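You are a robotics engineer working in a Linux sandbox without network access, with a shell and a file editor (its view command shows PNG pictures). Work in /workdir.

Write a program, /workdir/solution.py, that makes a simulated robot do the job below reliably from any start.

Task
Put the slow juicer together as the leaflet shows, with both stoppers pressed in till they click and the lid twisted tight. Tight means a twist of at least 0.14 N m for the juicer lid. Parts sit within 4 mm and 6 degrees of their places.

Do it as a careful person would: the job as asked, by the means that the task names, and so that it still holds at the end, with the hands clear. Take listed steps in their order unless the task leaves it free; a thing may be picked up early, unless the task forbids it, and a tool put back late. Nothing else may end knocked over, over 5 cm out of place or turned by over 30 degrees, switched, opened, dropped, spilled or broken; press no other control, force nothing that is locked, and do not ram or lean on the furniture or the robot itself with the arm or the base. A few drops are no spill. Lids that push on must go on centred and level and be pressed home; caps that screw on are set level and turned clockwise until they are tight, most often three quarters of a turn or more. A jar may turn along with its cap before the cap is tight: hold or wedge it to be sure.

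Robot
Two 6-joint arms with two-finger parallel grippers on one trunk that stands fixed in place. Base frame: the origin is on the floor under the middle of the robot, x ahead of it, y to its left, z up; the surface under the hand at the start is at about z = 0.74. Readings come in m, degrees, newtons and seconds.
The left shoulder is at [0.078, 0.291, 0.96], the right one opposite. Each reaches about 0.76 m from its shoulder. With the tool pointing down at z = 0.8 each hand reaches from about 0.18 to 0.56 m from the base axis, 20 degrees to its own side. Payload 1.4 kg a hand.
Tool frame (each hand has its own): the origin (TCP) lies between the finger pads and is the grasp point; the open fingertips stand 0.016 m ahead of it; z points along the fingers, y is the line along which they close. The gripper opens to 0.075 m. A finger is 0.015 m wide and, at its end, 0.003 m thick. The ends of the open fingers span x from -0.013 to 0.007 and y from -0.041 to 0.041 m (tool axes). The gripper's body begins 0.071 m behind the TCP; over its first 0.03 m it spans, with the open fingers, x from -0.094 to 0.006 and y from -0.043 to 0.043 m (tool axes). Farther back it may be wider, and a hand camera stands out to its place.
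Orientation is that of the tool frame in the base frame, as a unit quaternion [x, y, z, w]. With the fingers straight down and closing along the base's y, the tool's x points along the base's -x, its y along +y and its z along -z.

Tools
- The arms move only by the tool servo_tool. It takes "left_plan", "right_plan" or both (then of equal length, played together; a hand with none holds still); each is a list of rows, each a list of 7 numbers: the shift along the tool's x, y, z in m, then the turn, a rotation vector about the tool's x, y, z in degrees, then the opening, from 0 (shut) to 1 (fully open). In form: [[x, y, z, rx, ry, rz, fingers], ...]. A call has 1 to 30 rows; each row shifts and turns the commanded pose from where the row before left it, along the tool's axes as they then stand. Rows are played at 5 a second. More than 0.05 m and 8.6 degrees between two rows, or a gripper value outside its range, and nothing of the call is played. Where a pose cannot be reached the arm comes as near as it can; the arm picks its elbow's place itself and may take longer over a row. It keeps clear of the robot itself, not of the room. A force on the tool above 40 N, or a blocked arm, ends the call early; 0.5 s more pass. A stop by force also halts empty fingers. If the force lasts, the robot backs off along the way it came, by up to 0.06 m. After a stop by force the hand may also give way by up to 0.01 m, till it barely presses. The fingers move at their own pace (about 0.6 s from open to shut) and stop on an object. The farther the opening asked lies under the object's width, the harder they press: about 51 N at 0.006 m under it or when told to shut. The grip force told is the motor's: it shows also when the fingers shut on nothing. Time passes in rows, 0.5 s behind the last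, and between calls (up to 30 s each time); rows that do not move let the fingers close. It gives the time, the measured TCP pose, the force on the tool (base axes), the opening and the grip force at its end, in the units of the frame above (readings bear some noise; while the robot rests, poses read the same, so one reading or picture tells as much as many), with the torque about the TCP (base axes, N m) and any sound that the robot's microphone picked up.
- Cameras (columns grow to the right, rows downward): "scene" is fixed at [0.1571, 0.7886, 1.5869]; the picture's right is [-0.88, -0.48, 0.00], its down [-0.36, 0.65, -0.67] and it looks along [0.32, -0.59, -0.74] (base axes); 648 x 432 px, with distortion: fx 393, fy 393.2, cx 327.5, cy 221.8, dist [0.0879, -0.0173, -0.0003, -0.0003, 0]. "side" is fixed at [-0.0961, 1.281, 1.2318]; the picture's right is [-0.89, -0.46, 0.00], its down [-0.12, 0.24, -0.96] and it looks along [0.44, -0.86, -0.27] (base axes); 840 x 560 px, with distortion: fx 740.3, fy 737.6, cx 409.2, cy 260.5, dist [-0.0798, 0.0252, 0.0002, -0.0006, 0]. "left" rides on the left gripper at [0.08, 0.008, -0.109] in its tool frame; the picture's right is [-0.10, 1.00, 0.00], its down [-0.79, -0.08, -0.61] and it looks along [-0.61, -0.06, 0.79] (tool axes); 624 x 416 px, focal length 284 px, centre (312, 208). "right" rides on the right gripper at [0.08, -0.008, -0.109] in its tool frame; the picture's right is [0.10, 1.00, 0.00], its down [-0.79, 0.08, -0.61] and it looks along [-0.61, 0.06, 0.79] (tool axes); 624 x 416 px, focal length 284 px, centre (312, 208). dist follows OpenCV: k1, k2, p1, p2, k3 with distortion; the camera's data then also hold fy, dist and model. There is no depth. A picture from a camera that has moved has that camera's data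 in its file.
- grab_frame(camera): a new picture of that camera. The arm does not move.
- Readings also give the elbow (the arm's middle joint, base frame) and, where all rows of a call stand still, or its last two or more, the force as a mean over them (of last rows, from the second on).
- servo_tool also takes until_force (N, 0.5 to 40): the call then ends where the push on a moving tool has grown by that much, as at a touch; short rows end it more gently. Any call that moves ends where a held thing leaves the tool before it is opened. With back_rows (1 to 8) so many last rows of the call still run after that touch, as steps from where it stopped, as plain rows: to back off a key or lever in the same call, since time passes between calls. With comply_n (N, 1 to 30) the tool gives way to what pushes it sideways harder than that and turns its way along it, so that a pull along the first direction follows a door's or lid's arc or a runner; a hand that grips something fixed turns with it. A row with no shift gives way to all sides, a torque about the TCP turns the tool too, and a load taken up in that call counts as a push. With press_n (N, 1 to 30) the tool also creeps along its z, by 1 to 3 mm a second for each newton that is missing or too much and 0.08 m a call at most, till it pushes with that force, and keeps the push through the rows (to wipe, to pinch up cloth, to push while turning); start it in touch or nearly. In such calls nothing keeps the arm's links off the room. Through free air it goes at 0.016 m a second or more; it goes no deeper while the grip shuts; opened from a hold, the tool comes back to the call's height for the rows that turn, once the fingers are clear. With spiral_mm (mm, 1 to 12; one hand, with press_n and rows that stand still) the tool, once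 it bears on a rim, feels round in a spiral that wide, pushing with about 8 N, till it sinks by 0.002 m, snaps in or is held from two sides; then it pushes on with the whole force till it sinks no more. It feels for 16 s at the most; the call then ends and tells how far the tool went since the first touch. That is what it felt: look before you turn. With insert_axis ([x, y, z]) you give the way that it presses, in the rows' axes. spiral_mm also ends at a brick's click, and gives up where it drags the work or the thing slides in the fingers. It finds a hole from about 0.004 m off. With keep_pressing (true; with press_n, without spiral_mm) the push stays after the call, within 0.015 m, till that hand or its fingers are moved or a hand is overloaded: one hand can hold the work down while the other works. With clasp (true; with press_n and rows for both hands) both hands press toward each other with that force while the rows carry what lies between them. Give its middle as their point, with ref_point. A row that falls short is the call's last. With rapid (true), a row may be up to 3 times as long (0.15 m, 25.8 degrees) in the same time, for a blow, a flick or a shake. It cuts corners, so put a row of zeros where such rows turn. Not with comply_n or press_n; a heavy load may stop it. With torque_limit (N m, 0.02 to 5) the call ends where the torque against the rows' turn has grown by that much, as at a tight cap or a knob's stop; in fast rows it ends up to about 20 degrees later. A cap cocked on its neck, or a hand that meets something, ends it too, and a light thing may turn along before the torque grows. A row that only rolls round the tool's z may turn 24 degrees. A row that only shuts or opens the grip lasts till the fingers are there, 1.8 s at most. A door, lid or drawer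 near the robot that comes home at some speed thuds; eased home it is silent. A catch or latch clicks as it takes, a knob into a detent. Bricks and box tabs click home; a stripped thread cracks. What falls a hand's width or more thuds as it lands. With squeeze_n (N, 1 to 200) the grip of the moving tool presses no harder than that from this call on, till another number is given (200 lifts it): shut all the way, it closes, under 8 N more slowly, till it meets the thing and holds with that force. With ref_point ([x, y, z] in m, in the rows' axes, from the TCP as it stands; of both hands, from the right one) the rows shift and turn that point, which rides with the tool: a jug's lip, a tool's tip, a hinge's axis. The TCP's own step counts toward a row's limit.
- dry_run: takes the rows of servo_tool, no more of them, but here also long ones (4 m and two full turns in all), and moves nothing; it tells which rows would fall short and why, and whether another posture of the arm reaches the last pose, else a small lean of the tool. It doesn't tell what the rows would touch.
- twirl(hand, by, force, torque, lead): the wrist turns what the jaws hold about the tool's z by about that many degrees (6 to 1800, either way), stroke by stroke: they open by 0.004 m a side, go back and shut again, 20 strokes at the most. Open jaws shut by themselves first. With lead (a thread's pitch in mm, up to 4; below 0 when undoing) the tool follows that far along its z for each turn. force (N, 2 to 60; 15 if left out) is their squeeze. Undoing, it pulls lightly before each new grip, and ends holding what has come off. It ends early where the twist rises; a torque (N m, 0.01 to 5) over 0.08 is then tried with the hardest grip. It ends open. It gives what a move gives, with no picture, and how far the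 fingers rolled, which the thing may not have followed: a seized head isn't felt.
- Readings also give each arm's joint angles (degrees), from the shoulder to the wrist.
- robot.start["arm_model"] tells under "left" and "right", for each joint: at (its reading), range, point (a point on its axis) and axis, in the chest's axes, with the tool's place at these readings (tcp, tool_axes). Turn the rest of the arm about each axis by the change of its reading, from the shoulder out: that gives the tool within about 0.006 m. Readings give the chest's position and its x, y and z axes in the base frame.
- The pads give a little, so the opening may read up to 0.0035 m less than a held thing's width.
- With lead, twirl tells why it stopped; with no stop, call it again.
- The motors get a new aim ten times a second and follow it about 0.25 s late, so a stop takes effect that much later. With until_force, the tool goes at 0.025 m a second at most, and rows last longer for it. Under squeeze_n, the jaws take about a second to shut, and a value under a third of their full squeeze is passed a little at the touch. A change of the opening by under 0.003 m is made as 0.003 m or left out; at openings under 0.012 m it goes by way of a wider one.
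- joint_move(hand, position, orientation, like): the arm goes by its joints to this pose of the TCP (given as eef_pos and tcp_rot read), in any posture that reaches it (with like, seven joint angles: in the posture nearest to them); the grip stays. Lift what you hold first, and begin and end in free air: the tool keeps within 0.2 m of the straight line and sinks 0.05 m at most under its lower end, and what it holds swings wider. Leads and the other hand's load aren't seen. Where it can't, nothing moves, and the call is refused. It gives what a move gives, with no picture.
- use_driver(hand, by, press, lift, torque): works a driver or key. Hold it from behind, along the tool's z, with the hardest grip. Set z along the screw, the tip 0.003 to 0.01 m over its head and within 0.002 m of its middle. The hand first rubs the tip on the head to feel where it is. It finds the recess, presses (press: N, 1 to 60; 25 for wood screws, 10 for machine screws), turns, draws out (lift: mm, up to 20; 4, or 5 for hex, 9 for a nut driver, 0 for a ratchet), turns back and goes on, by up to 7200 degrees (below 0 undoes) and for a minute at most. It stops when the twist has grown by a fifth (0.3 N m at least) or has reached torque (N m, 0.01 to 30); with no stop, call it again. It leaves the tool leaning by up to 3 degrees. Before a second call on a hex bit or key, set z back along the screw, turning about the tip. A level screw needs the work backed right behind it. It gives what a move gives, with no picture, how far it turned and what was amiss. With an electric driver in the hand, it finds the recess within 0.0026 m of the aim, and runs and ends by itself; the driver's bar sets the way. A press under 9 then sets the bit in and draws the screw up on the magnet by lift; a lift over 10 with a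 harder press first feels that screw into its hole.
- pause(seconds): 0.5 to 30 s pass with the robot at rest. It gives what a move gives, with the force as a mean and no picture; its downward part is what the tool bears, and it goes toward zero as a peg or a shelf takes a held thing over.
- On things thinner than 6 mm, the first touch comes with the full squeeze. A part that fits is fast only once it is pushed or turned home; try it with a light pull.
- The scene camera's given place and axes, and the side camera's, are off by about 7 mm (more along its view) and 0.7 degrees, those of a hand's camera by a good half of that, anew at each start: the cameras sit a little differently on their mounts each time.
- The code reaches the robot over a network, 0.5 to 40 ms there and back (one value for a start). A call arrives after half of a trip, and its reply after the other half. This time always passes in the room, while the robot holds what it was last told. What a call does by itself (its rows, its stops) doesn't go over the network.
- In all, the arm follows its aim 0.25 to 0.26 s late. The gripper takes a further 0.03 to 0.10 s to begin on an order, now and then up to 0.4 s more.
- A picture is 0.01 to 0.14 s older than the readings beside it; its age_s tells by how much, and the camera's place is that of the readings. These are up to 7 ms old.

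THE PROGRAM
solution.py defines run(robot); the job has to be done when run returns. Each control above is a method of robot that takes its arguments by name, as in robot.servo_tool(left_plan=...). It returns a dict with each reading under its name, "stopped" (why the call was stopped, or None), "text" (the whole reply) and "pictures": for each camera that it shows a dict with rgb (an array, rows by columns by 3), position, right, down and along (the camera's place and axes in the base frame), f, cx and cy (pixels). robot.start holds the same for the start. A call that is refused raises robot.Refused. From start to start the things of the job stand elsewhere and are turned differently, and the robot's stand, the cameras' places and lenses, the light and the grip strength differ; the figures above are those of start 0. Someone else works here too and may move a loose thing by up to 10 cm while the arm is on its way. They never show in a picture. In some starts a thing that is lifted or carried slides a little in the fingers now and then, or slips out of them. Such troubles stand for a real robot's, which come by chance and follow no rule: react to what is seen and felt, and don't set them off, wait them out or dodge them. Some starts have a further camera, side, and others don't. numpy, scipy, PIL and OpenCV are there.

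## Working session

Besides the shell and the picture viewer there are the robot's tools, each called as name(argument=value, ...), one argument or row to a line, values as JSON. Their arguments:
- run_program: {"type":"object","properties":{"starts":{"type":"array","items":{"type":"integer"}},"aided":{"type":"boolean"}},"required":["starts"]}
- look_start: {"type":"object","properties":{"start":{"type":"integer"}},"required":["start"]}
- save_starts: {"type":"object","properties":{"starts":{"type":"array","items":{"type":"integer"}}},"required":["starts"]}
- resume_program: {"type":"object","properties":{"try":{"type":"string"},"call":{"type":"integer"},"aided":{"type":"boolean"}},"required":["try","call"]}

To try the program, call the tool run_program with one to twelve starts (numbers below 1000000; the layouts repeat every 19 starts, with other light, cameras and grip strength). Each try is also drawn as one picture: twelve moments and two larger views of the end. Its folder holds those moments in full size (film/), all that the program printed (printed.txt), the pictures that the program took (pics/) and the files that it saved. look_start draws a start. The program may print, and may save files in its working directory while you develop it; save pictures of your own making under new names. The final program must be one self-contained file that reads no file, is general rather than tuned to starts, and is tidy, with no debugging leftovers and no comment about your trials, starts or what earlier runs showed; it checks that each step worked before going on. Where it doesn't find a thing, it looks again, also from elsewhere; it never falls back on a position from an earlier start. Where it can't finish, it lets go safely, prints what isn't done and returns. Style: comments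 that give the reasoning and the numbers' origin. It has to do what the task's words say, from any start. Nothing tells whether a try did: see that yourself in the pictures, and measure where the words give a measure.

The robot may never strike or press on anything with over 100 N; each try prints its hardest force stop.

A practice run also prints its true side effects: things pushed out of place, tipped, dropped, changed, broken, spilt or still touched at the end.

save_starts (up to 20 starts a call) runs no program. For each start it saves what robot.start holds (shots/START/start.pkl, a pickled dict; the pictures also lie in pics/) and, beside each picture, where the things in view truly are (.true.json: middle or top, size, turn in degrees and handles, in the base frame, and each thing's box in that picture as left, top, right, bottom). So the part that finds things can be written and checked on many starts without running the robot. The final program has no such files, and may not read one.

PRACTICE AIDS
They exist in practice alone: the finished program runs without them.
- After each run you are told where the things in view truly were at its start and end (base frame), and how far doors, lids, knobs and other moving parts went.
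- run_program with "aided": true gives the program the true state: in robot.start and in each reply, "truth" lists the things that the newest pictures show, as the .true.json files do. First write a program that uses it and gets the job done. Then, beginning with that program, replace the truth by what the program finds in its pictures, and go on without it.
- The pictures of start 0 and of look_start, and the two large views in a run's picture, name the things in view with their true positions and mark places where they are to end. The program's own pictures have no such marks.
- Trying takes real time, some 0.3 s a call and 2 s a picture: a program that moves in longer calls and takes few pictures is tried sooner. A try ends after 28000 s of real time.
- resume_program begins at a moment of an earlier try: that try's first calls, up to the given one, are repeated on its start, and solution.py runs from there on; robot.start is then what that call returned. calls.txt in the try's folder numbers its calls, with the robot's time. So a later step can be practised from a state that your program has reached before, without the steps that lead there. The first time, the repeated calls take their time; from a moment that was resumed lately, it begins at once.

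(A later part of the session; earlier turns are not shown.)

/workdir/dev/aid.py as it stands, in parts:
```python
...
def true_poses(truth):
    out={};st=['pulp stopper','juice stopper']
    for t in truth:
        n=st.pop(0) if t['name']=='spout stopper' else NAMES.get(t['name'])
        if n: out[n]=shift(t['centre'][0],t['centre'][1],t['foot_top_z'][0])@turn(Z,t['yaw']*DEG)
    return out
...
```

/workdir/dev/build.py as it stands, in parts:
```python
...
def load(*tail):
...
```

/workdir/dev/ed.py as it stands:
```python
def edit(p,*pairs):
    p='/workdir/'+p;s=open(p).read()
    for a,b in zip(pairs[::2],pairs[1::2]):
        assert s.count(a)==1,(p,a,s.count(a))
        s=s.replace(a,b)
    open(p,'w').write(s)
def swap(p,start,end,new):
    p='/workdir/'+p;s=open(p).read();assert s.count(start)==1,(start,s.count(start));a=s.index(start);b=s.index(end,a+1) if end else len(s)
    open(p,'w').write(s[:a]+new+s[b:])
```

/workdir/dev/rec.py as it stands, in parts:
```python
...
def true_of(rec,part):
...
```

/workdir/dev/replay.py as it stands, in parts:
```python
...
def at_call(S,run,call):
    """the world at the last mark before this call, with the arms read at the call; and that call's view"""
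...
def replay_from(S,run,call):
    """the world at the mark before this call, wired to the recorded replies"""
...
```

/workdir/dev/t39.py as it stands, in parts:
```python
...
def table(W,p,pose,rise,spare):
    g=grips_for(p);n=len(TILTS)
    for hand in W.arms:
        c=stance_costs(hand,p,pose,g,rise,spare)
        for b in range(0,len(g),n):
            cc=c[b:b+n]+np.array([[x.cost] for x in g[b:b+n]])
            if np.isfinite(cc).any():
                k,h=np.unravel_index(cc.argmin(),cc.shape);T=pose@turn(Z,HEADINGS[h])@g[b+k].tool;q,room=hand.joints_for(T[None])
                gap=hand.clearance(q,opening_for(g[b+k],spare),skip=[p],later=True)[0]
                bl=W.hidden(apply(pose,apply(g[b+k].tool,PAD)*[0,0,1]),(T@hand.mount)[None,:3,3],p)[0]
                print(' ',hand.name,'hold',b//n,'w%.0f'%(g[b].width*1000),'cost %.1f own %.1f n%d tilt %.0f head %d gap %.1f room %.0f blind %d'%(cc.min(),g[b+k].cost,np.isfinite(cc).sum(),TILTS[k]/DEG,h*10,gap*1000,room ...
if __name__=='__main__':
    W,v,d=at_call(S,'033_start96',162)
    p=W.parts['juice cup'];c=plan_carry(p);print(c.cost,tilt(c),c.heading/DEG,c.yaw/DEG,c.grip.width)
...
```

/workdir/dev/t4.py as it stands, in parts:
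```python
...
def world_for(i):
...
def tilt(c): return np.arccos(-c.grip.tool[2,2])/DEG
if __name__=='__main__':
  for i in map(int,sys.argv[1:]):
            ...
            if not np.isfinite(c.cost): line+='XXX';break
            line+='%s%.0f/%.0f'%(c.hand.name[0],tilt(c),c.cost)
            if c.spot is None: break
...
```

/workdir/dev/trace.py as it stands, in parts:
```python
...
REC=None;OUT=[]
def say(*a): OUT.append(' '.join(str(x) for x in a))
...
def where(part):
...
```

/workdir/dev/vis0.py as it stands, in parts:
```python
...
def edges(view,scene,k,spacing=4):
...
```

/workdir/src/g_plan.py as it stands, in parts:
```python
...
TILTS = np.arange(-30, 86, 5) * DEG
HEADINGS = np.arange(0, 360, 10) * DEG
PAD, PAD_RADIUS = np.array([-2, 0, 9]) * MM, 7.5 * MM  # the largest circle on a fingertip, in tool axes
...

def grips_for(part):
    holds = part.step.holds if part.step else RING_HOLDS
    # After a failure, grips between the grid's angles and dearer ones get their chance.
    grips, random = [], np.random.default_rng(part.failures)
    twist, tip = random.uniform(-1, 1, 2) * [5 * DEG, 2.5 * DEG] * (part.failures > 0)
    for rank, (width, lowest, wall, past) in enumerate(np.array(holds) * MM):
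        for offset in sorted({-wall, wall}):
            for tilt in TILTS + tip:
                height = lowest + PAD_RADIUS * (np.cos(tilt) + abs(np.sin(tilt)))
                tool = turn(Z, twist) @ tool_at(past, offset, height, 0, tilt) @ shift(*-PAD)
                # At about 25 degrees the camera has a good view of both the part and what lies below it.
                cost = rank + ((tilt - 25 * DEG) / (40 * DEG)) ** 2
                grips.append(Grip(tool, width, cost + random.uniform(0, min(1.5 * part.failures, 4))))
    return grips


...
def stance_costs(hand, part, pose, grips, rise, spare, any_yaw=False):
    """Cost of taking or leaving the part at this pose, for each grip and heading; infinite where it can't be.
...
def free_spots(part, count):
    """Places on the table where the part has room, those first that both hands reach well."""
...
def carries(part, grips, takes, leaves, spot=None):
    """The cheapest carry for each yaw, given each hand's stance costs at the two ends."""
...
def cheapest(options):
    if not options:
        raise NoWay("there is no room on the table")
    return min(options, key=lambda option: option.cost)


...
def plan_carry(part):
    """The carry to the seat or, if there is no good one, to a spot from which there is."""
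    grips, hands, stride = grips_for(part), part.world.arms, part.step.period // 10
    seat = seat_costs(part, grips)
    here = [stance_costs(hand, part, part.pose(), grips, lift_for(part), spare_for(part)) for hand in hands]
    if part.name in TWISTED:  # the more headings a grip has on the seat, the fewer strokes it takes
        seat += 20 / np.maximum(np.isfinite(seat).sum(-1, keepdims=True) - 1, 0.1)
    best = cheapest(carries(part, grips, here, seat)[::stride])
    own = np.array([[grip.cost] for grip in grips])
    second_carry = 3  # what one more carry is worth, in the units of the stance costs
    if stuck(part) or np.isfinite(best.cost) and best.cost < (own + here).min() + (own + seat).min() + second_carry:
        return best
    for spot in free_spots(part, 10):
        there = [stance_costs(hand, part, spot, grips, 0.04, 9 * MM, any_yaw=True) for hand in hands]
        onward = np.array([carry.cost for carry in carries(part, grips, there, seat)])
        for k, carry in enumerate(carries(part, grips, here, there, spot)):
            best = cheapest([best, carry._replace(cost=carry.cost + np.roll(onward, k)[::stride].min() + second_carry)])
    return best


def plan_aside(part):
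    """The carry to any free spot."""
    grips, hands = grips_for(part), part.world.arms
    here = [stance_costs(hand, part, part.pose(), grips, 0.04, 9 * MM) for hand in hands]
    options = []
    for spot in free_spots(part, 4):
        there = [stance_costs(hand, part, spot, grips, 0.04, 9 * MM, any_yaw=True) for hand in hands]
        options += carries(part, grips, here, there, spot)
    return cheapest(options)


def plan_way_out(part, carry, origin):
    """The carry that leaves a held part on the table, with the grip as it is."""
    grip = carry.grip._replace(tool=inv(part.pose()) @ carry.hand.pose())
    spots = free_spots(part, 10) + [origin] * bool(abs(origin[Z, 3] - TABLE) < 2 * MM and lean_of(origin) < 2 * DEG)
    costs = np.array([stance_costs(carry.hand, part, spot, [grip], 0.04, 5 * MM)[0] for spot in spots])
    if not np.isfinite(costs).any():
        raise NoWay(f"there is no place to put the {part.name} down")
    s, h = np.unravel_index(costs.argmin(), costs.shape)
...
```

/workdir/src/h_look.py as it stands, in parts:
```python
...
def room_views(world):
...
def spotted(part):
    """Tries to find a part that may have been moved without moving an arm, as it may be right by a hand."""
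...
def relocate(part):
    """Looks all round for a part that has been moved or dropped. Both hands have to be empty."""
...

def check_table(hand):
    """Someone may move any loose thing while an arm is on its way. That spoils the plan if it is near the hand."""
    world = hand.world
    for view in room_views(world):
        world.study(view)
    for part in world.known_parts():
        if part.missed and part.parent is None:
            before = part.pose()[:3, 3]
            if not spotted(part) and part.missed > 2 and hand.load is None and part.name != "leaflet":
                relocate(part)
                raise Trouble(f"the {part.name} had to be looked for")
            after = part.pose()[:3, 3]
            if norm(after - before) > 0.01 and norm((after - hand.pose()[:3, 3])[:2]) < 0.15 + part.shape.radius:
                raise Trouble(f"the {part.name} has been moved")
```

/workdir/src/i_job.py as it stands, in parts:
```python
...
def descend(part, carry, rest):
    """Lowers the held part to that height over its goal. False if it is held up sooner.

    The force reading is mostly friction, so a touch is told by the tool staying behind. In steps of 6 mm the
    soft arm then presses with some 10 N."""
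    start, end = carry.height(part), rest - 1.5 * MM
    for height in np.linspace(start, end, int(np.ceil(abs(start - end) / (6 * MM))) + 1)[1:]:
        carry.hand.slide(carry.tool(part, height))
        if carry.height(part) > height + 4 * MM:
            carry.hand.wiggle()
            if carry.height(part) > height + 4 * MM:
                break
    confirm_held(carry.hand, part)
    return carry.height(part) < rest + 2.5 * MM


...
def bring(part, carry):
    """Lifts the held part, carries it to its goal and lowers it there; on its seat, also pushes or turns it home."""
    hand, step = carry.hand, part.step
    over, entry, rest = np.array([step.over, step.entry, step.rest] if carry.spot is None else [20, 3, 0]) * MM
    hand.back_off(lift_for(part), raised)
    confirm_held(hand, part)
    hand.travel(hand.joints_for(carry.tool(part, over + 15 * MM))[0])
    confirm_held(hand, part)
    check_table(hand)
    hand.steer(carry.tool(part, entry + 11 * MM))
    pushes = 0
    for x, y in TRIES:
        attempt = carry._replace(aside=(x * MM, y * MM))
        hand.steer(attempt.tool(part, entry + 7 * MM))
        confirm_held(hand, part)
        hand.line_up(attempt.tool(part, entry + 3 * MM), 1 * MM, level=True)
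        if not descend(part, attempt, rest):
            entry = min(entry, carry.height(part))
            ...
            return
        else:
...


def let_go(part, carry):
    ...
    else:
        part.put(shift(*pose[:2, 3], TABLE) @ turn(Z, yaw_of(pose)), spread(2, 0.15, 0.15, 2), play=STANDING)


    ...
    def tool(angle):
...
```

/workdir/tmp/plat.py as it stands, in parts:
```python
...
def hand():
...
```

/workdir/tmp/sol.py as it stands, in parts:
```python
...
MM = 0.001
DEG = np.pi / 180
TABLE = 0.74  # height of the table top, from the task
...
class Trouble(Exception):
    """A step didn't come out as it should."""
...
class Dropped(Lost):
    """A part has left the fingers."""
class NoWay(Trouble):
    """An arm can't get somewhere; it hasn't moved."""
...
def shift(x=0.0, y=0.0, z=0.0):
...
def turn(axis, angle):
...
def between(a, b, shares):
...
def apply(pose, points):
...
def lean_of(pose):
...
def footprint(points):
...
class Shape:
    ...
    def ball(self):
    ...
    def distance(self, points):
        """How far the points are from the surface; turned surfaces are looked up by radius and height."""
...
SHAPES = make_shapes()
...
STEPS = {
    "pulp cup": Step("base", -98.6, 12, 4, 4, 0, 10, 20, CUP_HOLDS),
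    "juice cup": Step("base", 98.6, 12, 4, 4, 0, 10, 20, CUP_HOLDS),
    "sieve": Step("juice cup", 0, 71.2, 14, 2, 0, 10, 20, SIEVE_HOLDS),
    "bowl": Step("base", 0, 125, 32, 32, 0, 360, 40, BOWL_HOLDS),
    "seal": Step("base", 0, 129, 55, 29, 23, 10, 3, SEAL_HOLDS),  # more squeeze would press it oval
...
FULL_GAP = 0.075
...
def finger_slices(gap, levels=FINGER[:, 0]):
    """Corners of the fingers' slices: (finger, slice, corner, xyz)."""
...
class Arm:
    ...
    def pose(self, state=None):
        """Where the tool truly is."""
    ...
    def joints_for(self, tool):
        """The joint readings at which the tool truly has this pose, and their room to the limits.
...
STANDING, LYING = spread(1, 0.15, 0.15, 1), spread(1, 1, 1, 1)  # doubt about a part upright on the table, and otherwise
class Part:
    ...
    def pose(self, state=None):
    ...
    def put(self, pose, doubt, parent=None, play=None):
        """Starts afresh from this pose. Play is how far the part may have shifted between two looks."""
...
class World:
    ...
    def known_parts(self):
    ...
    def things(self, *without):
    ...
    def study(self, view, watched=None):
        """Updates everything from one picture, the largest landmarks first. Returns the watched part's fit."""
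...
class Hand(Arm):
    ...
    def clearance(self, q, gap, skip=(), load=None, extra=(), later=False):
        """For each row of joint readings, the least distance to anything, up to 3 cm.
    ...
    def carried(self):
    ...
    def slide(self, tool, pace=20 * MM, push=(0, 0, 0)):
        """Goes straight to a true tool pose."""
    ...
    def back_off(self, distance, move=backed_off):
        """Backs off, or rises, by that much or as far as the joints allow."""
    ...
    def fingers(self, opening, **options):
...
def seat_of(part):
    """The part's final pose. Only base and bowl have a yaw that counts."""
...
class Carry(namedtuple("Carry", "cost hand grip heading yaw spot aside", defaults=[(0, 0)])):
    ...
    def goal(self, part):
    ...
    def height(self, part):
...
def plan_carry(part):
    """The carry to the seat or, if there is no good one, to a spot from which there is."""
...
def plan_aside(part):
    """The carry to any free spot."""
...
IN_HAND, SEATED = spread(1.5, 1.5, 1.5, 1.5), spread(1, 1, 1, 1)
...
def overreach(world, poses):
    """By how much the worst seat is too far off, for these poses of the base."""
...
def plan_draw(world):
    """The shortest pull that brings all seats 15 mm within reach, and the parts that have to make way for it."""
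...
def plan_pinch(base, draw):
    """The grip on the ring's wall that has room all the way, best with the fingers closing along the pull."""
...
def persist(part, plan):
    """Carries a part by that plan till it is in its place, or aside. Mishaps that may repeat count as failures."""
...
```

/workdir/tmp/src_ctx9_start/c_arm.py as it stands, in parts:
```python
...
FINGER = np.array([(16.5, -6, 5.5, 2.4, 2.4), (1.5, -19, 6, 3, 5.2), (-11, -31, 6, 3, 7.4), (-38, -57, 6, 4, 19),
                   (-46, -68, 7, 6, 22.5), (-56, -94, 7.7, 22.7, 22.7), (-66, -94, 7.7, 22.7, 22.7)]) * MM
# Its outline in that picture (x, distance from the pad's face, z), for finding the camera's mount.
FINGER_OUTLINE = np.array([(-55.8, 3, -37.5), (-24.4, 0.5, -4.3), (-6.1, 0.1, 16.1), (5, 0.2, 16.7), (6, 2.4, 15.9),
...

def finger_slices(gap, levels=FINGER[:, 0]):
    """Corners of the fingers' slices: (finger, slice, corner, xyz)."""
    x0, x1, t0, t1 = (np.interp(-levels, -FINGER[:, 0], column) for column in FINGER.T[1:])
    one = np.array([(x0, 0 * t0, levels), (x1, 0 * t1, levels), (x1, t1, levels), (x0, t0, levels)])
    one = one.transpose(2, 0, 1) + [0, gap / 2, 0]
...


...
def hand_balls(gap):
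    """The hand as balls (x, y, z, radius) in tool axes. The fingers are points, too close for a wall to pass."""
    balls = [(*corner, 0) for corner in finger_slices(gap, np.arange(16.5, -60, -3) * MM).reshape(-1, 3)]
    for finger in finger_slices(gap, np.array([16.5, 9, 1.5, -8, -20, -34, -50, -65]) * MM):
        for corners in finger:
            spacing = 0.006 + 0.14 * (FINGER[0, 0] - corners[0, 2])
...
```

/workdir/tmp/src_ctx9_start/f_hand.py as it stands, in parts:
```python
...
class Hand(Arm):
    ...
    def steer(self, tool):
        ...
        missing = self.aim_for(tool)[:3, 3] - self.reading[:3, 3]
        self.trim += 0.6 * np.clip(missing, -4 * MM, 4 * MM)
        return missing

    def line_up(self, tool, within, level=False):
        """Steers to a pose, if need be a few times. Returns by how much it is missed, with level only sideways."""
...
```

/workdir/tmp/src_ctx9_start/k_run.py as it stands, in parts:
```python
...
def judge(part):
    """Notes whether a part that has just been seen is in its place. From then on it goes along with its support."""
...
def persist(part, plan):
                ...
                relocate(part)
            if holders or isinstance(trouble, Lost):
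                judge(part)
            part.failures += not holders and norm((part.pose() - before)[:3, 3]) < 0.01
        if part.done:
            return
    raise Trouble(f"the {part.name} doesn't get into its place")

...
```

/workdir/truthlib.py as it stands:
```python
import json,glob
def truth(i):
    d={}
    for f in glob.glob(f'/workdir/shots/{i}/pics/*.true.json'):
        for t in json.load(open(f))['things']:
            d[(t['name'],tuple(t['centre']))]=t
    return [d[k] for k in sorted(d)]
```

```bash
cd /workdir/dev; export OMP_NUM_THREADS=1; cat > t40.py <<'E'
from t4 import *
import sol
from scipy.spatial import ConvexHull
W,R,p=replay_from(S,'033_start96',162)
h=W.arms[0];old=sol.Hand.play
class Stop(Exception): pass
rng=np.random.default_rng(0)
def hull(gap):
    out=[]
    for f in finger_slices(gap):
        V=f.reshape(-1,3);H=ConvexHull(V)
        for t in H.simplices: out.append(rng.dirichlet([.7,.7,.7],300)@V[t])
    return np.vstack(out)
def play(s,*a,**k):
    old(s,*a,**k)
    if R.n>=176:
        B=hull(s.gap);P=apply(s.pose(),B);Q=apply(inv(W.base.pose()),P);d=np.where(Q[:,2]<.132,norm(Q[:,:2],axis=1)-.0597,W.base.shape.distance(Q));i=d.argmin()
        F=s.force;T=s.torque;r=P[i]-s.pose()[:3,3]
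        print(R.n,'gap %.1f'%(d[i]*1000),(B[i]*1000).round(),'in base',(Q[i]*1000).round(),'F',F.round(),'T',(T*10).round(1),'rxF',(np.cross(r,F)*10).round(1))
    if R.n>225: raise Stop
sol.Hand.play=play
try: persist(p,plan_carry)
except Stop: pass
E
timeout 500 python3 t40.py | awk 'NR<14 || NR%3==0'
```

```text
176 gap 4.8 [-22. -41. -19.] in base [ 62.  18. 133.] F [-1.  1.  0.] T [ 0.   0.6 -0.2] rxF [-0.1 -0.2 -0.2]
180 gap 3.1 [-21. -42. -23.] in base [ 59.  21. 131.] F [1. 2. 1.] T [-0.2  1.1 -0.7] rxF [-0.3  0.7 -0.7]
181 gap 2.5 [-28. -42. -21.] in base [ 60.  16. 132.] F [7. 3. 2.] T [-1.   2.6 -1.8] rxF [-1.   3.  -1.7]
183 gap 0.7 [-29. -43. -25.] in base [ 57.  19. 129.] F [-2.  3.  3.] T [-0.9  2.6 -1.9] rxF [-0.9  0.6 -1.2]
184 gap -0.0 [-30. -43. -26.] in base [ 57.  19. 131.] F [9. 3. 4.] T [-0.3  3.9 -1.4] rxF [-0.9  4.8 -2.3]
185 gap -0.8 [-31. -44. -27.] in base [ 55.  20. 130.] F [1. 1. 2.] T [-1.1  4.1 -0.9] rxF [-0.2  1.3 -0.6]
186 gap -2.2 [-35. -42. -23.] in base [ 56.  13. 130.] F [7. 3. 6.] T [-1.1  5.5 -2.2] rxF [-1.   5.1 -1.7]
187 gap -2.6 [-36. -45. -31.] in base [ 53.  21. 132.] F [2. 1. 4.] T [-1.   5.2 -1.2] rxF [ 0.1  3.1 -0.7]
188 gap -2.8 [-37. -43. -27.] in base [ 55.  16. 131.] F [8. 2. 4.] T [-1.5  5.8 -3.1] rxF [-0.3  5.5 -1.3]
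190 gap -1.8 [-33. -45. -33.] in base [ 53.  23. 130.] F [11. -0.  0.] T [ 0.   3.9 -0.2] rxF [ 0.1  4.1 -1.4]
191 gap -0.2 [-35. -43. -26.] in base [ 57.  18. 132.] F [ 1.  1. -1.] T [-1.5  2.4 -1. ] rxF [-0.4  0.  -0.4]
193 gap -0.7 [-37. -41. -21.] in base [ 58.  11. 130.] F [11.  3.  2.] T [-1.1  4.7 -1.7] rxF [-1.1  5.6 -1.2]
194 gap -2.6 [-35. -43. -26.] in base [ 55.  16. 130.] F [ 5.  3. -0.] T [-2.   3.6 -1.9] rxF [-1.   1.8 -1.4]
196 gap -4.0 [-38. -42. -23.] in base [ 54.  12. 131.] F [7. 4. 4.] T [-1.3  5.1 -2.1] rxF [-1.7  4.8 -2. ]
200 gap -5.9 [-36. -44. -29.] in base [ 51.  16. 132.] F [7. 4. 1.] T [-1.8  4.6 -2.3] rxF [-1.3  2.9 -2.2]
204 gap -2.8 [-33. -44. -28.] in base [ 54.  18. 129.] F [12.  8.  3.] T [-2.9  5.  -3.9] rxF [-2.7  5.8 -4.5]
207 gap -5.1 [-37. -43. -28.] in base [ 53.  14. 130.] F [ 6. 10.  8.] T [-4.2  6.5 -5.4] rxF [-3.5  6.5 -4.9]
211 gap -5.6 [-35. -44. -31.] in base [ 51.  17. 131.] F [ 6.  2. -0.] T [-1.3  4.2 -1. ] rxF [-0.9  2.  -1.6]
215 gap -6.3 [-37. -44. -29.] in base [ 51.  16. 131.] F [16.  2.  5.] T [ 0.4  8.6 -1.9] rxF [-0.6  8.4 -2. ]
219 gap -7.2 [-34. -46. -35.] in base [ 48.  20. 132.] F [17.  5.  4.] T [-1.1  7.3 -3.7] rxF [-0.9  6.6 -4. ]
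223 gap -7.6 [-35. -45. -31.] in base [ 50.  16. 130.] F [16.  8. 10.] T [-1.9 12.1 -6. ] rxF [-2.2 11.1 -5.6]
226 gap -10.7 [-37. -47. -40.] in base [ 44.  22. 132.] F [18.  9. 12.] T [-1.6 13.4 -6.1] rxF [-1.5 14.3 -7.7]
```

```bash
cd /workdir/dev; export OMP_NUM_THREADS=1; python3 - <<'E'
from ed import *
edit('src/c_arm.py',
'''# Its outline in that picture''','''# What touches things is its convex hull, as the torques show when its flank is pressed on.
FINGER_HULL = np.array([FINGER[0], np.array([-46, -82, 7.4, 20, 22.5]) * MM, *FINGER[-2:]])
# Its outline in the picture''',
'''def finger_slices(gap, levels=FINGER[:, 0]):
    """Corners of the fingers' slices: (finger, slice, corner, xyz)."""
    x0, x1, t0, t1 = (np.interp(-levels, -FINGER[:, 0], column) for column in FINGER.T[1:])
''','''def finger_slices(gap, levels=FINGER[:, 0], finger=FINGER):
    """Corners of the fingers' slices: (finger, slice, corner, xyz)."""
    x0, x1, t0, t1 = (np.interp(-levels, -finger[:, 0], column) for column in finger.T[1:])
''',
'''    balls = [(*corner, 0) for corner in finger_slices(gap, np.arange(16.5, -60, -3) * MM).reshape(-1, 3)]
    for finger in finger_slices(gap, np.array([16.5, 9, 1.5, -8, -20, -34, -50, -65]) * MM):
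''','''    edges = finger_slices(gap, np.arange(16.5, -60, -3) * MM, FINGER_HULL)
    balls = [(*corner, 0) for corner in edges.reshape(-1, 3)]
    for finger in finger_slices(gap, np.array([16.5, 9, 1.5, -7, -16, -26, -37, -50, -65]) * MM, FINGER_HULL):
''')
E
cat > t41.py <<'E'
from t4 import *
# full plans incl. draws, optionally with the whole table shifted by dx mm
def plan_all(i,dx=0,dy=0):
    W=world_for(i);t0=time.time();line='';b=W.base
    for p in W.known_parts(): p.put(shift(dx*MM,dy*MM)@p.pose(),STANDING)
    for _ in range(3):
        if overreach(W,b.pose())<0: break
        d=plan_draw(W);W.reserved=[footprint(apply(b.pose()@d.moves,b.shape.skin).reshape(-1,3))]
        for p in d.in_way: c=plan_aside(p);line+=' aside:%s/%.0f'%(p.name[:5],c.cost);p.put(c.goal(p),STANDING)
        c=plan_pinch(b,d);line+=' draw%d/%.0f'%(len(d.moves)-1,c.cost);b.put(b.pose()@d.moves[-2],STANDING);W.reserved=[]
    for n in STEPS:
        p=W.parts[n];line+=' '+''.join(x[:2] for x in n.split())+':'
        for k in range(3):
            c=plan_carry(p)
            if not np.isfinite(c.cost): line+='XXX';break
            line+='%s%.0f/%.0f'%(c.hand.name[0],tilt(c),c.cost)
            if c.spot is None: break
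            line+='>';p.put(c.goal(p),STANDING)
        p.put(seat_of(p),STANDING)
    print(i,'%.0fs'%(time.time()-t0),line,flush=True)
if __name__=='__main__':
    for a in sys.argv[1:]: plan_all(*map(int,a.split(',')))
E
(timeout 570 python3 t41.py 0 1 2 3 4 5 6 7 8 > ../tmp/o1.txt 2>&1 & sleep 3; timeout 570 python3 t41.py 9 10 11 12 13 14 15 16 17 18 > ../tmp/o2.txt 2>&1; wait); cat ../tmp/o1.txt ../tmp/o2.txt
```

```text
0 25s  pucu:l35/1 jucu:r50/2 si:r50/1 bo:l35/5 se:l30/4 ca:l40/3 sc:l40/4 au:l50/4 pust:l40/1 just:r50/2 li:l70/4 ho:r25/6>l45/3 pu:l60/2
1 45s  aside:sieve/0 aside:pulp /0 draw7/1 pucu:l30/1 jucu:r50/6 si:r20/4>l30/1 bo:l25/6>l25/3 se:l25/3 ca:l30/3 sc:l30/4 au:l40/3 pust:l30/1 just:l30/4 li:l55/3 ho:r55/4 pu:l50/1
2 21s  pucu:r25/4 jucu:r30/1 si:r25/1 bo:l25/2 se:l20/6 ca:l30/3 sc:l25/4 au:l45/3 pust:r50/4 just:r25/2 li:r50/3 ho:r35/2 pu:r45/1
3 72s  draw5/2 pucu:l25/4>r35/1 jucu:r25/4>l35/1 si:l25/1 bo:l30/3 se:l30/6 ca:l40/3 sc:l45/4 au:l60/4 pust:r45/1 just:l40/1 li:r70/5 ho:r60/5 pu:l60/2
4 20s  pucu:l35/1 jucu:r25/1 si:r25/1 bo:l25/2 se:l25/3 ca:l35/2 sc:l35/4 au:r55/3 pust:l30/1 just:r30/1 li:r55/4 ho:r45/3 pu:l55/2
5 62s  pucu:l10/3 jucu:r25/7>l25/4 si:l30/1 bo:l30/5 se:r15/9>l25/3 ca:l25/3 sc:l25/4 au:l50/3 pust:l30/1 just:l30/4 li:l45/3 ho:r55/4 pu:r25/4>l50/1
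6 15s  draw4/1 pucu:l35/1 jucu:r35/1 si:r40/1 bo:l40/5 se:l30/5 ca:l40/3 sc:l45/4 au:l60/4 pust:l40/1 just:r45/2 li:l65/4 ho:r60/5 pu:l60/2
7 15s  pucu:l35/2 jucu:r35/1 si:r30/1 bo:l30/3 se:l30/4 ca:l35/3 sc:l40/4 au:l55/3 pust:l45/1 just:r40/1 li:l65/4 ho:r55/5 pu:l60/2
8 26s  pucu:l25/1 jucu:r35/2 si:l30/1 bo:l25/2 se:l10/9>l25/3 ca:r35/2 sc:l30/4 au:r50/3 pust:l20/6 just:r20/4 li:l50/3 ho:r40/2 pu:l50/1
9 28s  draw5/2 pucu:l70/6 jucu:r35/1 si:r25/1 bo:l45/10>l40/5 se:r30/5 ca:r45/3 sc:l50/4 au:r60/4 pust:r25/4>l45/1 just:r30/1 li:r55/4 ho:r50/3 pu:r60/2
10 42s  draw5/1 pucu:l25/1 jucu:l35/5 si:l30/1 bo:l25/6>l25/3 se:l20/3 ca:l30/2 sc:l30/4 au:r25/6>l45/3 pust:l30/1 just:l30/4 li:l45/3 ho:r25/5>l35/2 pu:l50/1
11 20s  pucu:l35/1 jucu:r35/1 si:r25/1 bo:l25/2 se:l25/3 ca:l30/3 sc:l35/4 au:l50/3 pust:l35/1 just:r30/1 li:l60/3 ho:r50/3 pu:l55/2
12 21s  pucu:l50/7 jucu:r40/1 si:r40/1 bo:l25/2 se:l30/4 ca:l35/2 sc:l35/4 au:l55/3 pust:l45/1 just:r45/2 li:l60/4 ho:r35/6>l45/3 pu:l55/2
13 25s  draw4/1 pucu:l35/1 jucu:r35/1 si:r25/1 bo:l65/16>l45/6 se:r40/13>r30/7 ca:l45/3 sc:l50/4 au:l65/4 pust:l45/1 just:r40/1 li:r60/4 ho:r50/3 pu:r60/2
14 28s  pucu:l20/2 jucu:r35/1 si:l30/1 bo:l40/6>r30/3 se:r30/4 ca:l30/2 sc:l30/4 au:l40/3 pust:l30/1 just:r30/1 li:l65/4 ho:r45/3 pu:l50/1
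15 32s  aside:auger/0 draw16/1 pucu:l30/1 jucu:r40/5 si:l30/1 bo:l40/7>l25/3 se:r30/4 ca:l30/2 sc:l30/4 au:l40/3 pust:r30/1 just:r25/7>l30/4 li:l45/3 ho:r45/3 pu:r60/2
16 21s  pucu:r65/2 jucu:l50/2 si:l25/1 bo:l30/2 se:l30/4 ca:l35/3 sc:l35/4 au:l55/3 pust:l50/3 just:l30/1 li:l60/4 ho:r25/5>l45/2 pu:l55/2
17 20s  pucu:l35/1 jucu:r35/1 si:r25/1 bo:l30/7>l30/3 se:r25/3 ca:r35/3 sc:l40/4 au:r45/3 pust:r50/4 just:r30/1 li:r50/3 ho:r40/2 pu:r50/1
18 21s  pucu:l25/2 jucu:r30/2 si:r55/3 bo:l25/3 se:r20/8>l25/3 ca:l35/3 sc:l30/4 au:l50/3 pust:l30/1 just:l50/4 li:l55/3 ho:r55/4 pu:l50/1
```

```bash
cd /workdir; python3 dev/calls.py 033_start96 253 262 "juice cup" base | cut -c1-190; cd dev; cat > t42.py <<'E'
from t4 import *
W,v,d=at_call(S,'033_start96',261)
print(sorted(d['marks']))
E
python3 t42.py
```

```text
253 servo l3 pos[603.5 104.7  95.5] gap55.8/17N F[12  8 20] Tz-0.70 |  base [508 102] 0/0 y4 | e cup [624 107] 19/14 y-124  
254 servo l3 pos[603.6 103.9  93.3] gap55.8/17N F[14 10 20] Tz-0.78 |  base [508 102] 0/0 y4 | e cup [623 107] 18/14 y-124  
255 servo l18 pos[604.1 105.3  89.4] gap55.8/16N F[18  6 19] Tz-0.54 |  base [508 102] 0/0 y4 | e cup [624 109] 13/13 y-123  
256 grab_ |  base [508 102] 0/0 y4 | e cup [624 109] 13/13 y-123  
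257 servo l4 pos[612.1 108.2 107.6] gap55.8/16N F[18  8 25] Tz-0.64 |  base [508 102] 0/0 y4 | e cup [642 112] 27/29 y-118  
258 servo l1 pos[615.6 109.6 110.3] gap64.3/0N F[19  8 23] Tz-0.64 |  base [508 102] 0/0 y4 | e cup [723 103] -5/88 y-89  
259 servo l6 pos[586.5 143.6 135.5] gap65.6/0N F[11  2  6] Tz-0.10 |  base [490 106] 0/0 y6 | e cup [721  85] -14/88 y-89  
260 grab_ |  base [490 106] 0/0 y6 | e cup [721  85] -14/88 y-89  Traceback (most recent call last):
  File "/workdir/dev/t42.py", line 2, in <module>
    W,v,d=at_call(S,'033_start96',261)
          ~~~~~~~^^^^^^^^^^^^^^^^^^^^^
  File "/workdir/dev/replay.py", line 37, in at_call
    for c,p in d['log'][call-1][2]['pictures'].items():
               ~~~~~~~~^^^^^^^^
IndexError: list index out of range
```

View /workdir/runs/033_start96/film.png

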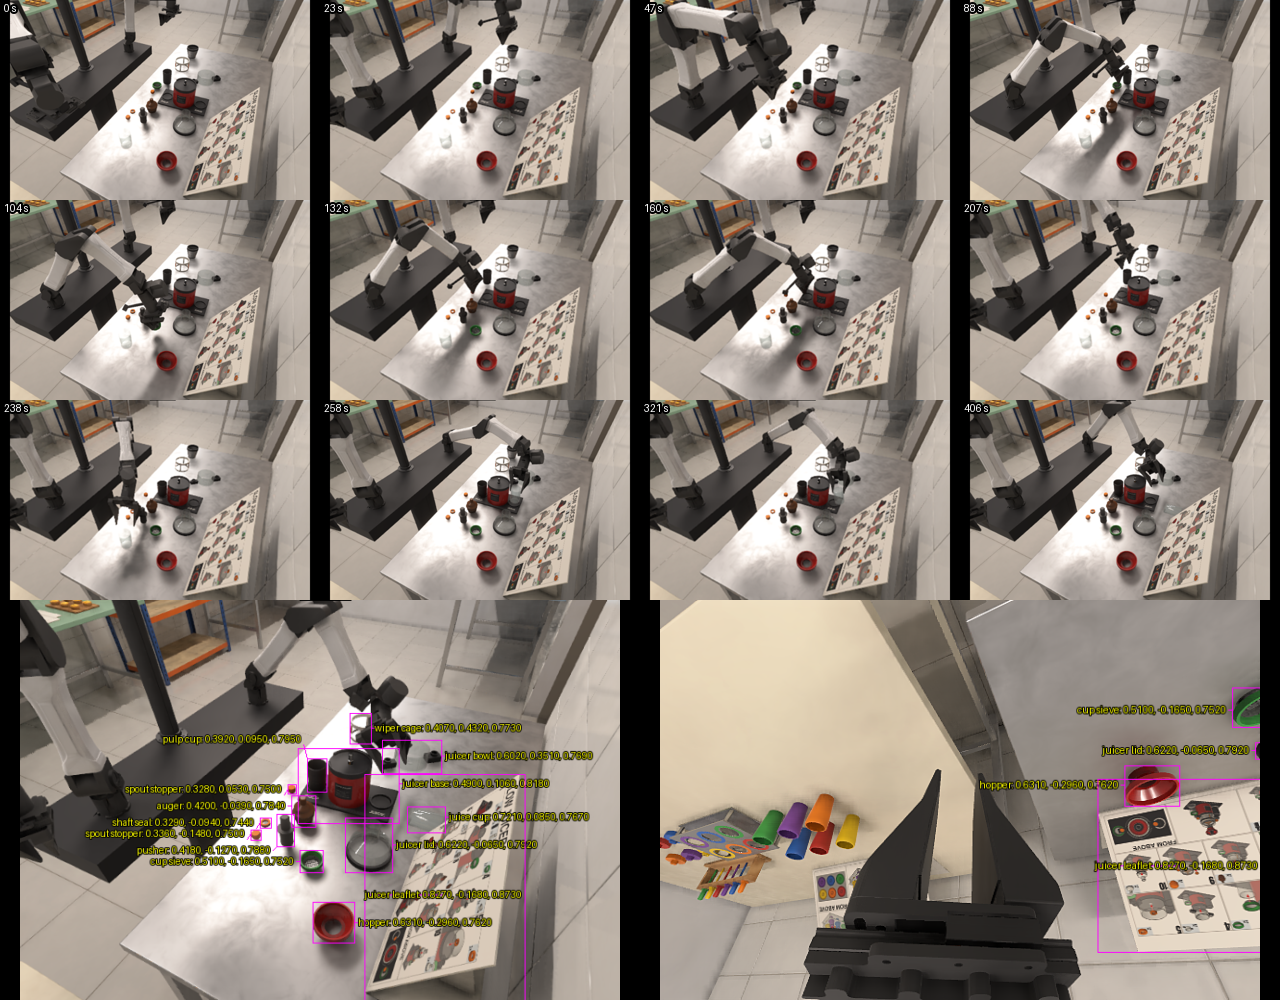

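```bash
cd /workdir; cat > dev/t43.py <<'E'
import glob,pickle,numpy as np,sys
for f in sorted(glob.glob('runs/0[2-9][0-9]_*/log.pkl')):
    if f[5:8]<sys.argv[1]: continue
    L=pickle.load(open(f,'rb'))['log']
    for i,(n,k,r) in enumerate(L):
        if 'left the tool' in str(r.get('stopped')):
            h='left' if 'left_plan' in k else 'right';p=np.array(L[i-1][2].get(h+'_eef_pos',r[h+'_eef_pos']))
            T=[t for t in L[i-1][2].get('truth') or [] if 'leaflet' not in t['name']]
            if not T: continue
            t=min(T,key=lambda t:np.linalg.norm(np.array(t['centre'])-p)+(t['name']=='juicer base'))
            E=[u for e in L[i+1:i+12] for u in e[2].get('truth') or [] if u['name']==t['name']]
            E=[min((u for u in e[2].get('truth') or [] if u['name']==t['name']),key=lambda u:np.linalg.norm(np.subtract(u['centre'],t['centre'])),default=None) for e in L[i+1:i+12]];E=[e for e in E if e]
            u=E[-1] if E else t
            print(f[5:-8],i+1,t['name'],'rows',len(k[h+'_plan']),'foot before %.0f'%((t['foot_top_z'][0]-.74)*1000),'hand rise %.0f'%((r[h+'_eef_pos'][2]-p[2])*1000),'-> moved %.0f foot %.0f tilt %s'%(np.linalg.norm(np.subtract(u['centre'],t['centre'])[:2])*1000,(u['foot_top_z'][0]-.74)*1000,u['tilt']))
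E
timeout 500 python3 dev/t43.py 019; ls -d runs/0[2-9]* | wc -l
```

```text
023_start38 198 shaft seal rows 3 foot before 154 hand rise 0 -> moved 1 foot 154 tilt 0
023_start42 156 juicer bowl rows 16 foot before 125 hand rise 0 -> moved 0 foot 125 tilt 0
023_start42 175 shaft seal rows 5 foot before 1 hand rise 38 -> moved 1 foot 0 tilt 0
023_start46 97 cup sieve rows 5 foot before 0 hand rise 40 -> moved 24 foot 0 tilt 0
024_start41 77 pusher rows 19 foot before 0 hand rise 0 -> moved 0 foot 0 tilt 0
024_start42 73 juice cup rows 5 foot before 0 hand rise 40 -> moved 81 foot -9 tilt 89
025_start46 366 shaft seal rows 5 foot before 100 hand rise 0 -> moved 25 foot 0 tilt 180
025_start49 236 pusher rows 5 foot before 97 hand rise 0 -> moved 60 foot -6 tilt 84
025_start49 356 shaft seal rows 4 foot before 0 hand rise 38 -> moved 28 foot 0 tilt 180
025_start49 451 juicing screen rows 5 foot before 38 hand rise 0 -> moved 74 foot 0 tilt 0
028_start42 218 juicing screen rows 5 foot before 0 hand rise 39 -> moved 49 foot 0 tilt 0
032_start91 442 juicer lid rows 23 foot before 0 hand rise 0 -> moved 0 foot 0 tilt 0
033_start108 298 wiper cage rows 5 foot before 0 hand rise 39 -> moved 40 foot 0 tilt 0
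62
```

```bash
cd /workdir/dev; export OMP_NUM_THREADS=1; python3 - <<'E'
from ed import *
edit('src/f_hand.py',
'''        self.trim += 0.6 * np.clip(missing, -4 * MM, 4 * MM)
''','''        self.trim = np.clip(self.trim + 0.6 * np.clip(missing, -4 * MM, 4 * MM), -10 * MM, 10 * MM)
''')
edit('src/i_job.py',
'''        hand.line_up(attempt.tool(part, entry + 3 * MM), 1 * MM, level=True)
''','''        if hand.line_up(attempt.tool(part, entry + 3 * MM), 1 * MM, level=True) > 5 * MM:
            break  # something holds the hand off
''',
'''    return carry.height(part) < rest + 2.5 * MM
''','''    return carry.height(part) < rest + 2.5 * MM and lean_of(inv(carry.goal(part)) @ part.pose()) < 8 * DEG
''')
swap('src/h_look.py','def check_table(hand):',None,'''def moved_parts(world):
    """Finds anew what the room cameras miss on the table. Returns the parts that have gone elsewhere."""
    for view in room_views(world):
        world.study(view)
    moved = []
    for part in world.known_parts():
        if part.missed and part.parent is None:
            before, empty_handed = part.pose(), not any(hand.load for hand in world.arms)
            if not spotted(part) and part.missed > 2 and empty_handed and part.name != "leaflet":
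                relocate(part)
                raise Trouble(f"the {part.name} had to be looked for")
            moved += [part] * bool(norm((part.pose() - before)[:3, 3]) > 0.01)
    return moved


def check_table(hand):
    """Someone may move any loose thing while an arm is on its way. That spoils the plan if it is near the hand."""
    for part in moved_parts(hand.world):
        if norm((part.pose() - hand.pose())[:2, 3]) < 0.15 + part.shape.radius:
            raise Trouble(f"the {part.name} has been moved")
''')
edit('src/k_run.py',
'''            if holders or isinstance(trouble, Lost):
                judge(part)
''','''            if holders or isinstance(trouble, Lost):
                judge(part)
            else:
                with suppress(Trouble):
                    moved_parts(part.world)
''')
E
cat > t44.py <<'E'
from t4 import *
rng=np.random.default_rng(1)
for n in sys.argv[1].split(','):
    sh=SHAPES['stopper' if 'stopper' in n else n]
    print(n,'falls',[round(lean_of(f)/DEG) for f in sh.falls][:8])
    for st in {round(lean_of(f)/DEG):f for f in sh.falls}.values():
        line=''
        for k in range(int(sys.argv[2])):
            W=world_for([4,7,11,14,17,18][k%6]);p=W.parts[n]
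            for m in STEPS:
                if m==n: break
                W.parts[m].put(seat_of(W.parts[m]),STANDING)
            T0=p.pose()
            for _ in range(50):
                T=shift(*(T0[:2,3]+rng.normal(0,.04,2)),TABLE)@turn(Z,rng.uniform(0,6.28))@st;P=apply(T,sh.skin)
                if min(s.distance(apply(inv(q),P)).min() for s,q in W.things(p))>.005: break
            p.put(T,LYING);t0=time.time();line+=' |%4.0f '%(np.arctan2(T[1,2],T[0,2])/DEG)
            for j in range(4):
                c=plan_carry(p)
                if not np.isfinite(c.cost): line+='XXX';break
                line+='%s%.0f/%.0f'%(c.hand.name[0],tilt(c),c.cost)
                if c.spot is None: break
                line+='>' if lean_of(c.spot)<.1 else '~';p.put(c.goal(p),STANDING)
        print('  ',round(lean_of(st)/DEG),line,flush=True)
E
(timeout 570 python3 t44.py "pulp cup,sieve,screen,hopper" 5 > ../tmp/o1.txt 2>&1 & sleep 3; timeout 570 python3 t44.py "pulp stopper,auger,pusher,cage,lid" 5 > ../tmp/o2.txt 2>&1; wait); cat ../tmp/o1.txt ../tmp/o2.txt
```

```text
pulp cup falls [180, 88]
   180  | -38 XXX |  62 XXX | 108 XXX | 104 XXX |  19 XXX
   88  |-125 l80/8 |  -0 l65/3 |  83 l65/3 |  79 l55/3 | -46 l70/3
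sieve falls [180, 53, 90]
   180  |-120 XXX |  75 XXX |-143 XXX |-148 XXX |-179 XXX
   53  | -24 r30/1 |  19 r65/2 |  38 r50/1 |-100 r15/3 | -38 r65/3
   90  |  20 r60/2 | -58 r70/3 |  61 r85/6 | -32 r55/2 | 166 r55/4
screen falls [180, 78]
   180  |-153 XXX |  24 XXX |  53 XXX |  62 XXX |  47 XXX
   78  |-115 l35/5 |  22 XXX | 161 l35/6 |-178 l30/7 |   5 XXX
hopper falls [180, 63]
   180  |  45 XXX |  74 XXX | 171 XXX |  42 XXX |  12 XXX
   63  | -62 r45/3 |  15 XXX |  60 r50/3 | 118 r45/3 | 138 r35/5
pulp stopper falls [123, 180, 53, 90]
   123  | 142 XXX |-118 XXX | -72 r85/5 | -76 XXX |-161 XXX
   180  |  55 XXX | 180 XXX | -97 XXX | 105 XXX |-101 XXX
   53  | -46 l85/4 |-105 l45/2 |  37 l50/3 |  32 l30/2 |   1 r65/3
   90  | -24 XXX |  19 l70/3 |  38 r85/4 |-100 r60/8 | -38 r70/3
auger falls [180, 80]
   180  |  11 XXX |-160 XXX |  84 XXX | 122 XXX |-119 XXX
   80  | -32 r75/7 | 166 l50/7 |  27 r65/4 |-156 XXX |-118 r40/5
pusher falls [106, 180, 84, 90]
   106  |-133 XXX |-115 r70/6 |  22 XXX | 161 XXX |-178 XXX
   180  |-175 XXX |  45 XXX |  74 XXX | 171 XXX |  42 XXX
   84  |-168 XXX | -62 r50/6>l60/2 |  15 l75/6 |  60 r60/2 | 118 r30/7>r50/1
   90  | 138 XXX |-164 l60/3 | 144 XXX |-164 XXX |-129 r50/2
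cage falls [90, 90, 90, 90, 90, 180]
   90  |-130 l40/4 | -20 r60/6 |-128 l45/4 |  86 XXX | -39 XXX
   180  |  91 XXX |-100 XXX |  69 XXX | -84 XXX |-144 XXX
lid falls [114, 180]
   114  | -43 r85/6 | 100 XXX | -98 r85/6 | -52 XXX |-180 XXX
   180  | 130 XXX | 153 XXX |-107 XXX | -38 XXX | -42 XXX
```

```bash
cd /workdir/dev; export OMP_NUM_THREADS=1; python3 - <<'E'
from ed import *
edit('src/g_plan.py',
'''def grips_for(part):
''','''def grips_for(part, tilts=TILTS):
''',
'''            for tilt in TILTS + tip:
                height = lowest + PAD_RADIUS * (np.cos(tilt) + abs(np.sin(tilt)))
''','''            for tilt in tilts + tip:
                height = lowest + PAD_RADIUS * (abs(np.cos(tilt)) + abs(np.sin(tilt)))
                if abs(tilt) > 90 * DEG:  # the part's top may be on the table
                    height = min(height, part.shape.height - 11 * MM)
''',
'''            best = cheapest([best, carry._replace(cost=carry.cost + np.roll(onward, k)[::stride].min() + second_carry)])
    return best

''','''            best = cheapest([best, carry._replace(cost=carry.cost + np.roll(onward, k)[::stride].min() + second_carry)])
    return best if np.isfinite(best.cost) or lean_of(part.pose()) < 20 * DEG else plan_tumble(part)


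def plan_tumble(part):
    """For a fallen part that can't be set up from where it lies: the carry that lays it so that it can be."""
    grips, options = grips_for(part, np.arange(-175, 180, 10) * DEG), []

    def costs(pose):
        return np.array([stance_costs(hand, part, pose, grips, 0.04, 9 * MM) for hand in part.world.arms])

    here = costs(part.pose())
    for upright in free_spots(part, 2) if np.isfinite(here).any() else ():
        setting_up = np.array([[grip.cost] for grip in grips]) + costs(upright).min(-1, keepdims=True)
        for stance, angle in product(sorted(part.shape.falls, key=lean_of)[:2], HEADINGS[::6]):
            spot = upright @ turn(Z, angle) @ stance
            there = costs(spot)
            carry = cheapest(carries(part, grips, here, there, spot)[::1 if len(part.shape.yaws) == 1 else 18])
            options.append(carry._replace(cost=carry.cost + (there + setting_up).min()))
    return cheapest(options)

''',
'''        raise NoWay("there is no room on the table")''','''        raise NoWay("there is no room")''')
edit('src/i_job.py',
'''    else:
        part.put(shift(*pose[:2, 3], TABLE)''','''    elif lean_of(carry.spot) > 20 * DEG:
        part.put(pose, 3 * LYING, play=LYING)
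    else:
        part.put(shift(*pose[:2, 3], TABLE)''')
edit('dev/t44.py',"                c=plan_carry(p)\n","                try: c=plan_carry(p)\n                except NoWay: line+='NW';break\n","    for st in {round(lean_of(f)/DEG):f for f in sh.falls}.values():\n","    for st in {round(lean_of(f)/DEG):f for f in sh.falls}.values():\n        if round(lean_of(st)/DEG) not in eval(sys.argv[3]): continue\n","line,flush","line,'%.0fs'%(time.time()-t0),flush")
E
(timeout 570 python3 t44.py "pulp cup,sieve,screen,hopper" 4 "(180,78,63)" > ../tmp/o1.txt 2>&1 & sleep 3; timeout 570 python3 t44.py "pulp stopper,pusher" 4 "(180,123,106,90)" > ../tmp/o2.txt 2>&1; wait); cat ../tmp/o1.txt ../tmp/o2.txt; cat t29.py
```

```text
pulp cup falls [180, 88]
   180  | -38 l145/21~l75/5 |  62 l145/16~l55/2 | 108 r145/18~r55/6>l35/1 | 104 l145/17~l70/3 58s
sieve falls [180, 53, 90]
   180  |  19 r145/15~r75/3 |  55 r145/14~l55/4 | 180 r135/24~r50/2 | -97 l145/13~r55/2 20s
screen falls [180, 78]
   180  | 105 NW |-101 NW | 134 NW |-120 NW 10s
   78  |-105 l35/5 |  37 NW |  32 l60/9 |   1 l65/11>l30/4 12s
hopper falls [180, 63]
   180  | 156 NW |-161 NW |-142 NW |  80 NW 9s
   63  | -38 r45/2 |-169 r10/6>l45/3 |  20 r65/7~l40/3 | -96 r45/3 0s
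pulp stopper falls [123, 180, 53, 90]
   123  | 142 l95/17~r80/4 |-118 l95/9~l45/2 | -72 r85/5 | -76 r95/6~l30/2 20s
   180  |  19 XXX |  55 XXX | 180 XXX | -97 XXX 18s
   90  | -75 r70/5 |  79 l70/5 | -46 r75/4 |  60 r85/5 1s
pusher falls [106, 180, 84, 90]
   106  |-105 l95/5~r55/2 |  37 r95/5~l60/2 |  32 r95/5~l55/2 |   1 r75/6 0s
   180  | 156 NW |-161 NW |-142 NW |  80 NW 6s
   90  | -38 r60/3 |-169 l60/6 |  20 l75/6 | -96 r60/3 0s
# when did things jump without a hand holding them?
import pickle,glob,sys,numpy as np
for f in sorted(glob.glob('/workdir/runs/0[12][0-9]_*/log.pkl')+glob.glob('/workdir/runs/03*/log.pkl')) if len(sys.argv)<2 else sorted(glob.glob(f'/workdir/runs/{sys.argv[1]}*/log.pkl')):
    try: d=pickle.load(open(f,'rb'))
    except Exception as e: continue
    if not d['start'].get('truth'): continue
    last={};hand=d['start'];held=set();out=[]
    for n,e in enumerate([(0,0,d['start'])]+d['log']):
        r=e[2]
        if 'left_eef_pos' in r: hand=r
        for t in r.get('truth') or []:
            if 'stopper' in t['name']: continue
            c=np.array(t['centre']);k=t['name'];dist=[np.linalg.norm(c-hand[s+'_eef_pos']) for s in('left','right')]
            if k in last and k not in held and np.linalg.norm(c-last[k])>.015 and abs(c[2]-last[k][2])<.002: out.append('%s@%d d%.0f hand%.0f/%.0f t%.0f'%(k,n,np.linalg.norm(c-last[k])*1000,min(dist)*1000,min(np.linalg.norm(last[k]-hand[s+'_eef_pos']) for s in('left','right'))*1000,hand['time']))
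            if k in last and abs(c[2]-last[k][2])>.01: held.add(k)
            last[k]=c
    if out: print(f.split('/')[3],len(d['log']),out)
```

```bash
cd /workdir/dev; export OMP_NUM_THREADS=1; python3 - <<'E'
from ed import *
edit('src/g_plan.py','key=lean_of)[:2]','key=lean_of)[:3]')
E
cat > exp13.py <<'E'
# experiment: let chosen parts fall over once, to practise picking them up again
_bring=bring;FELL=set()
def bring(part,carry):
    h=carry.hand;rng=np.random.default_rng(int(abs(REC.start['left_eef_pos'][0])*1e5)+len(part.name))
    if part.name in('seal','bowl','lid') or part.name in FELL or rng.uniform()<.45: return _bring(part,carry)
    FELL.add(part.name);h.back_off(.03,raised);mid=apply(part.pose(),part.shape.ball()[0])
    for a in rng.uniform(0,2*np.pi,60):
        T=shift(*mid)@turn(Z,a)@turn(X,50*DEG)@turn(Z,-a)@shift(*-mid)@h.pose()
        q,room=h.joints_for(between(h.pose(),T,np.linspace(0,1,6)))
        if room.min()>0 and h.clearance(q,h.gap+.02,load=h.carried()).min()>.004:
            before=part.pose();h.slide(T);h.fingers(min(h.gap+.025,FULL_GAP));h.play([h.aim]*4);t=true_of(REC,part)
            say('  !!',REC.n,'exp','x','FELL',part.name,t['tilt']);part.put(before,IN_HAND,h)
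            raise Dropped('let fall')
    return _bring(part,carry)
_persist=persist
def persist(part,plan):
    try: _persist(part,plan)
    except Trouble as e:
        say('  !!',REC.n,'exp','x','GAVE UP',part.name)
        if part.name not in('sieve','pulp cup','pulp stopper','juice stopper','pusher','auger','cage','screen'): raise
        if not part.known: part.put(shift(2,0,TABLE),STANDING)
E
timeout 300 python3 t44.py "pulp stopper" 4 "(180,)"; cd ..; python3 dev/build.py aid rec trace exp13; cat dev/aid.py | head -30
```

```text
pulp stopper falls [123, 180, 53, 90]
   180  | -38 XXX |  62 XXX | 108 XXX | 104 XXX 22s
2267 lines
NAMES={'juicer base':'base','juice cup':'juice cup','pulp cup':'pulp cup','cup sieve':'sieve','juicer bowl':'bowl','shaft seal':'seal','wiper cage':'cage','juicing screen':'screen','auger':'auger','hopper':'hopper','pusher':'pusher','juicer lid':'lid'}
np.set_printoptions(precision=1,suppress=True,linewidth=220)
def true_poses(truth):
    out={};st=['pulp stopper','juice stopper']
    for t in truth:
        n=st.pop(0) if t['name']=='spout stopper' else NAMES.get(t['name'])
        if n: out[n]=shift(t['centre'][0],t['centre'][1],t['foot_top_z'][0])@turn(Z,t['yaw']*DEG)
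    return out
def draw_fits(rgb,fits,z=1.5):
    im=cv2.resize(rgb[:,:,::-1],None,fx=z,fy=z,interpolation=cv2.INTER_CUBIC)
    for f in fits:
        if not hasattr(f,'edges'): continue
        uv=f.edges.view.pixels(apply(f.pose,f.edges.points))
        for u,c,w in zip(uv,f.credit,f.edges.weights):
            cv2.circle(im,tuple(np.round(((u+.5)*z-.5)*4).astype(int).tolist()),3,(0,0,255) if c<.25 else (0,255,0) if w==1 else (255,255,0),-1,cv2.LINE_AA,2)
        cv2.putText(im,'%.2f'%f.quality,tuple((uv.mean(0)*z).astype(int).tolist()),0,.5,(0,255,255) if getattr(f,'good',1) else (255,0,255),1)
    return im
```

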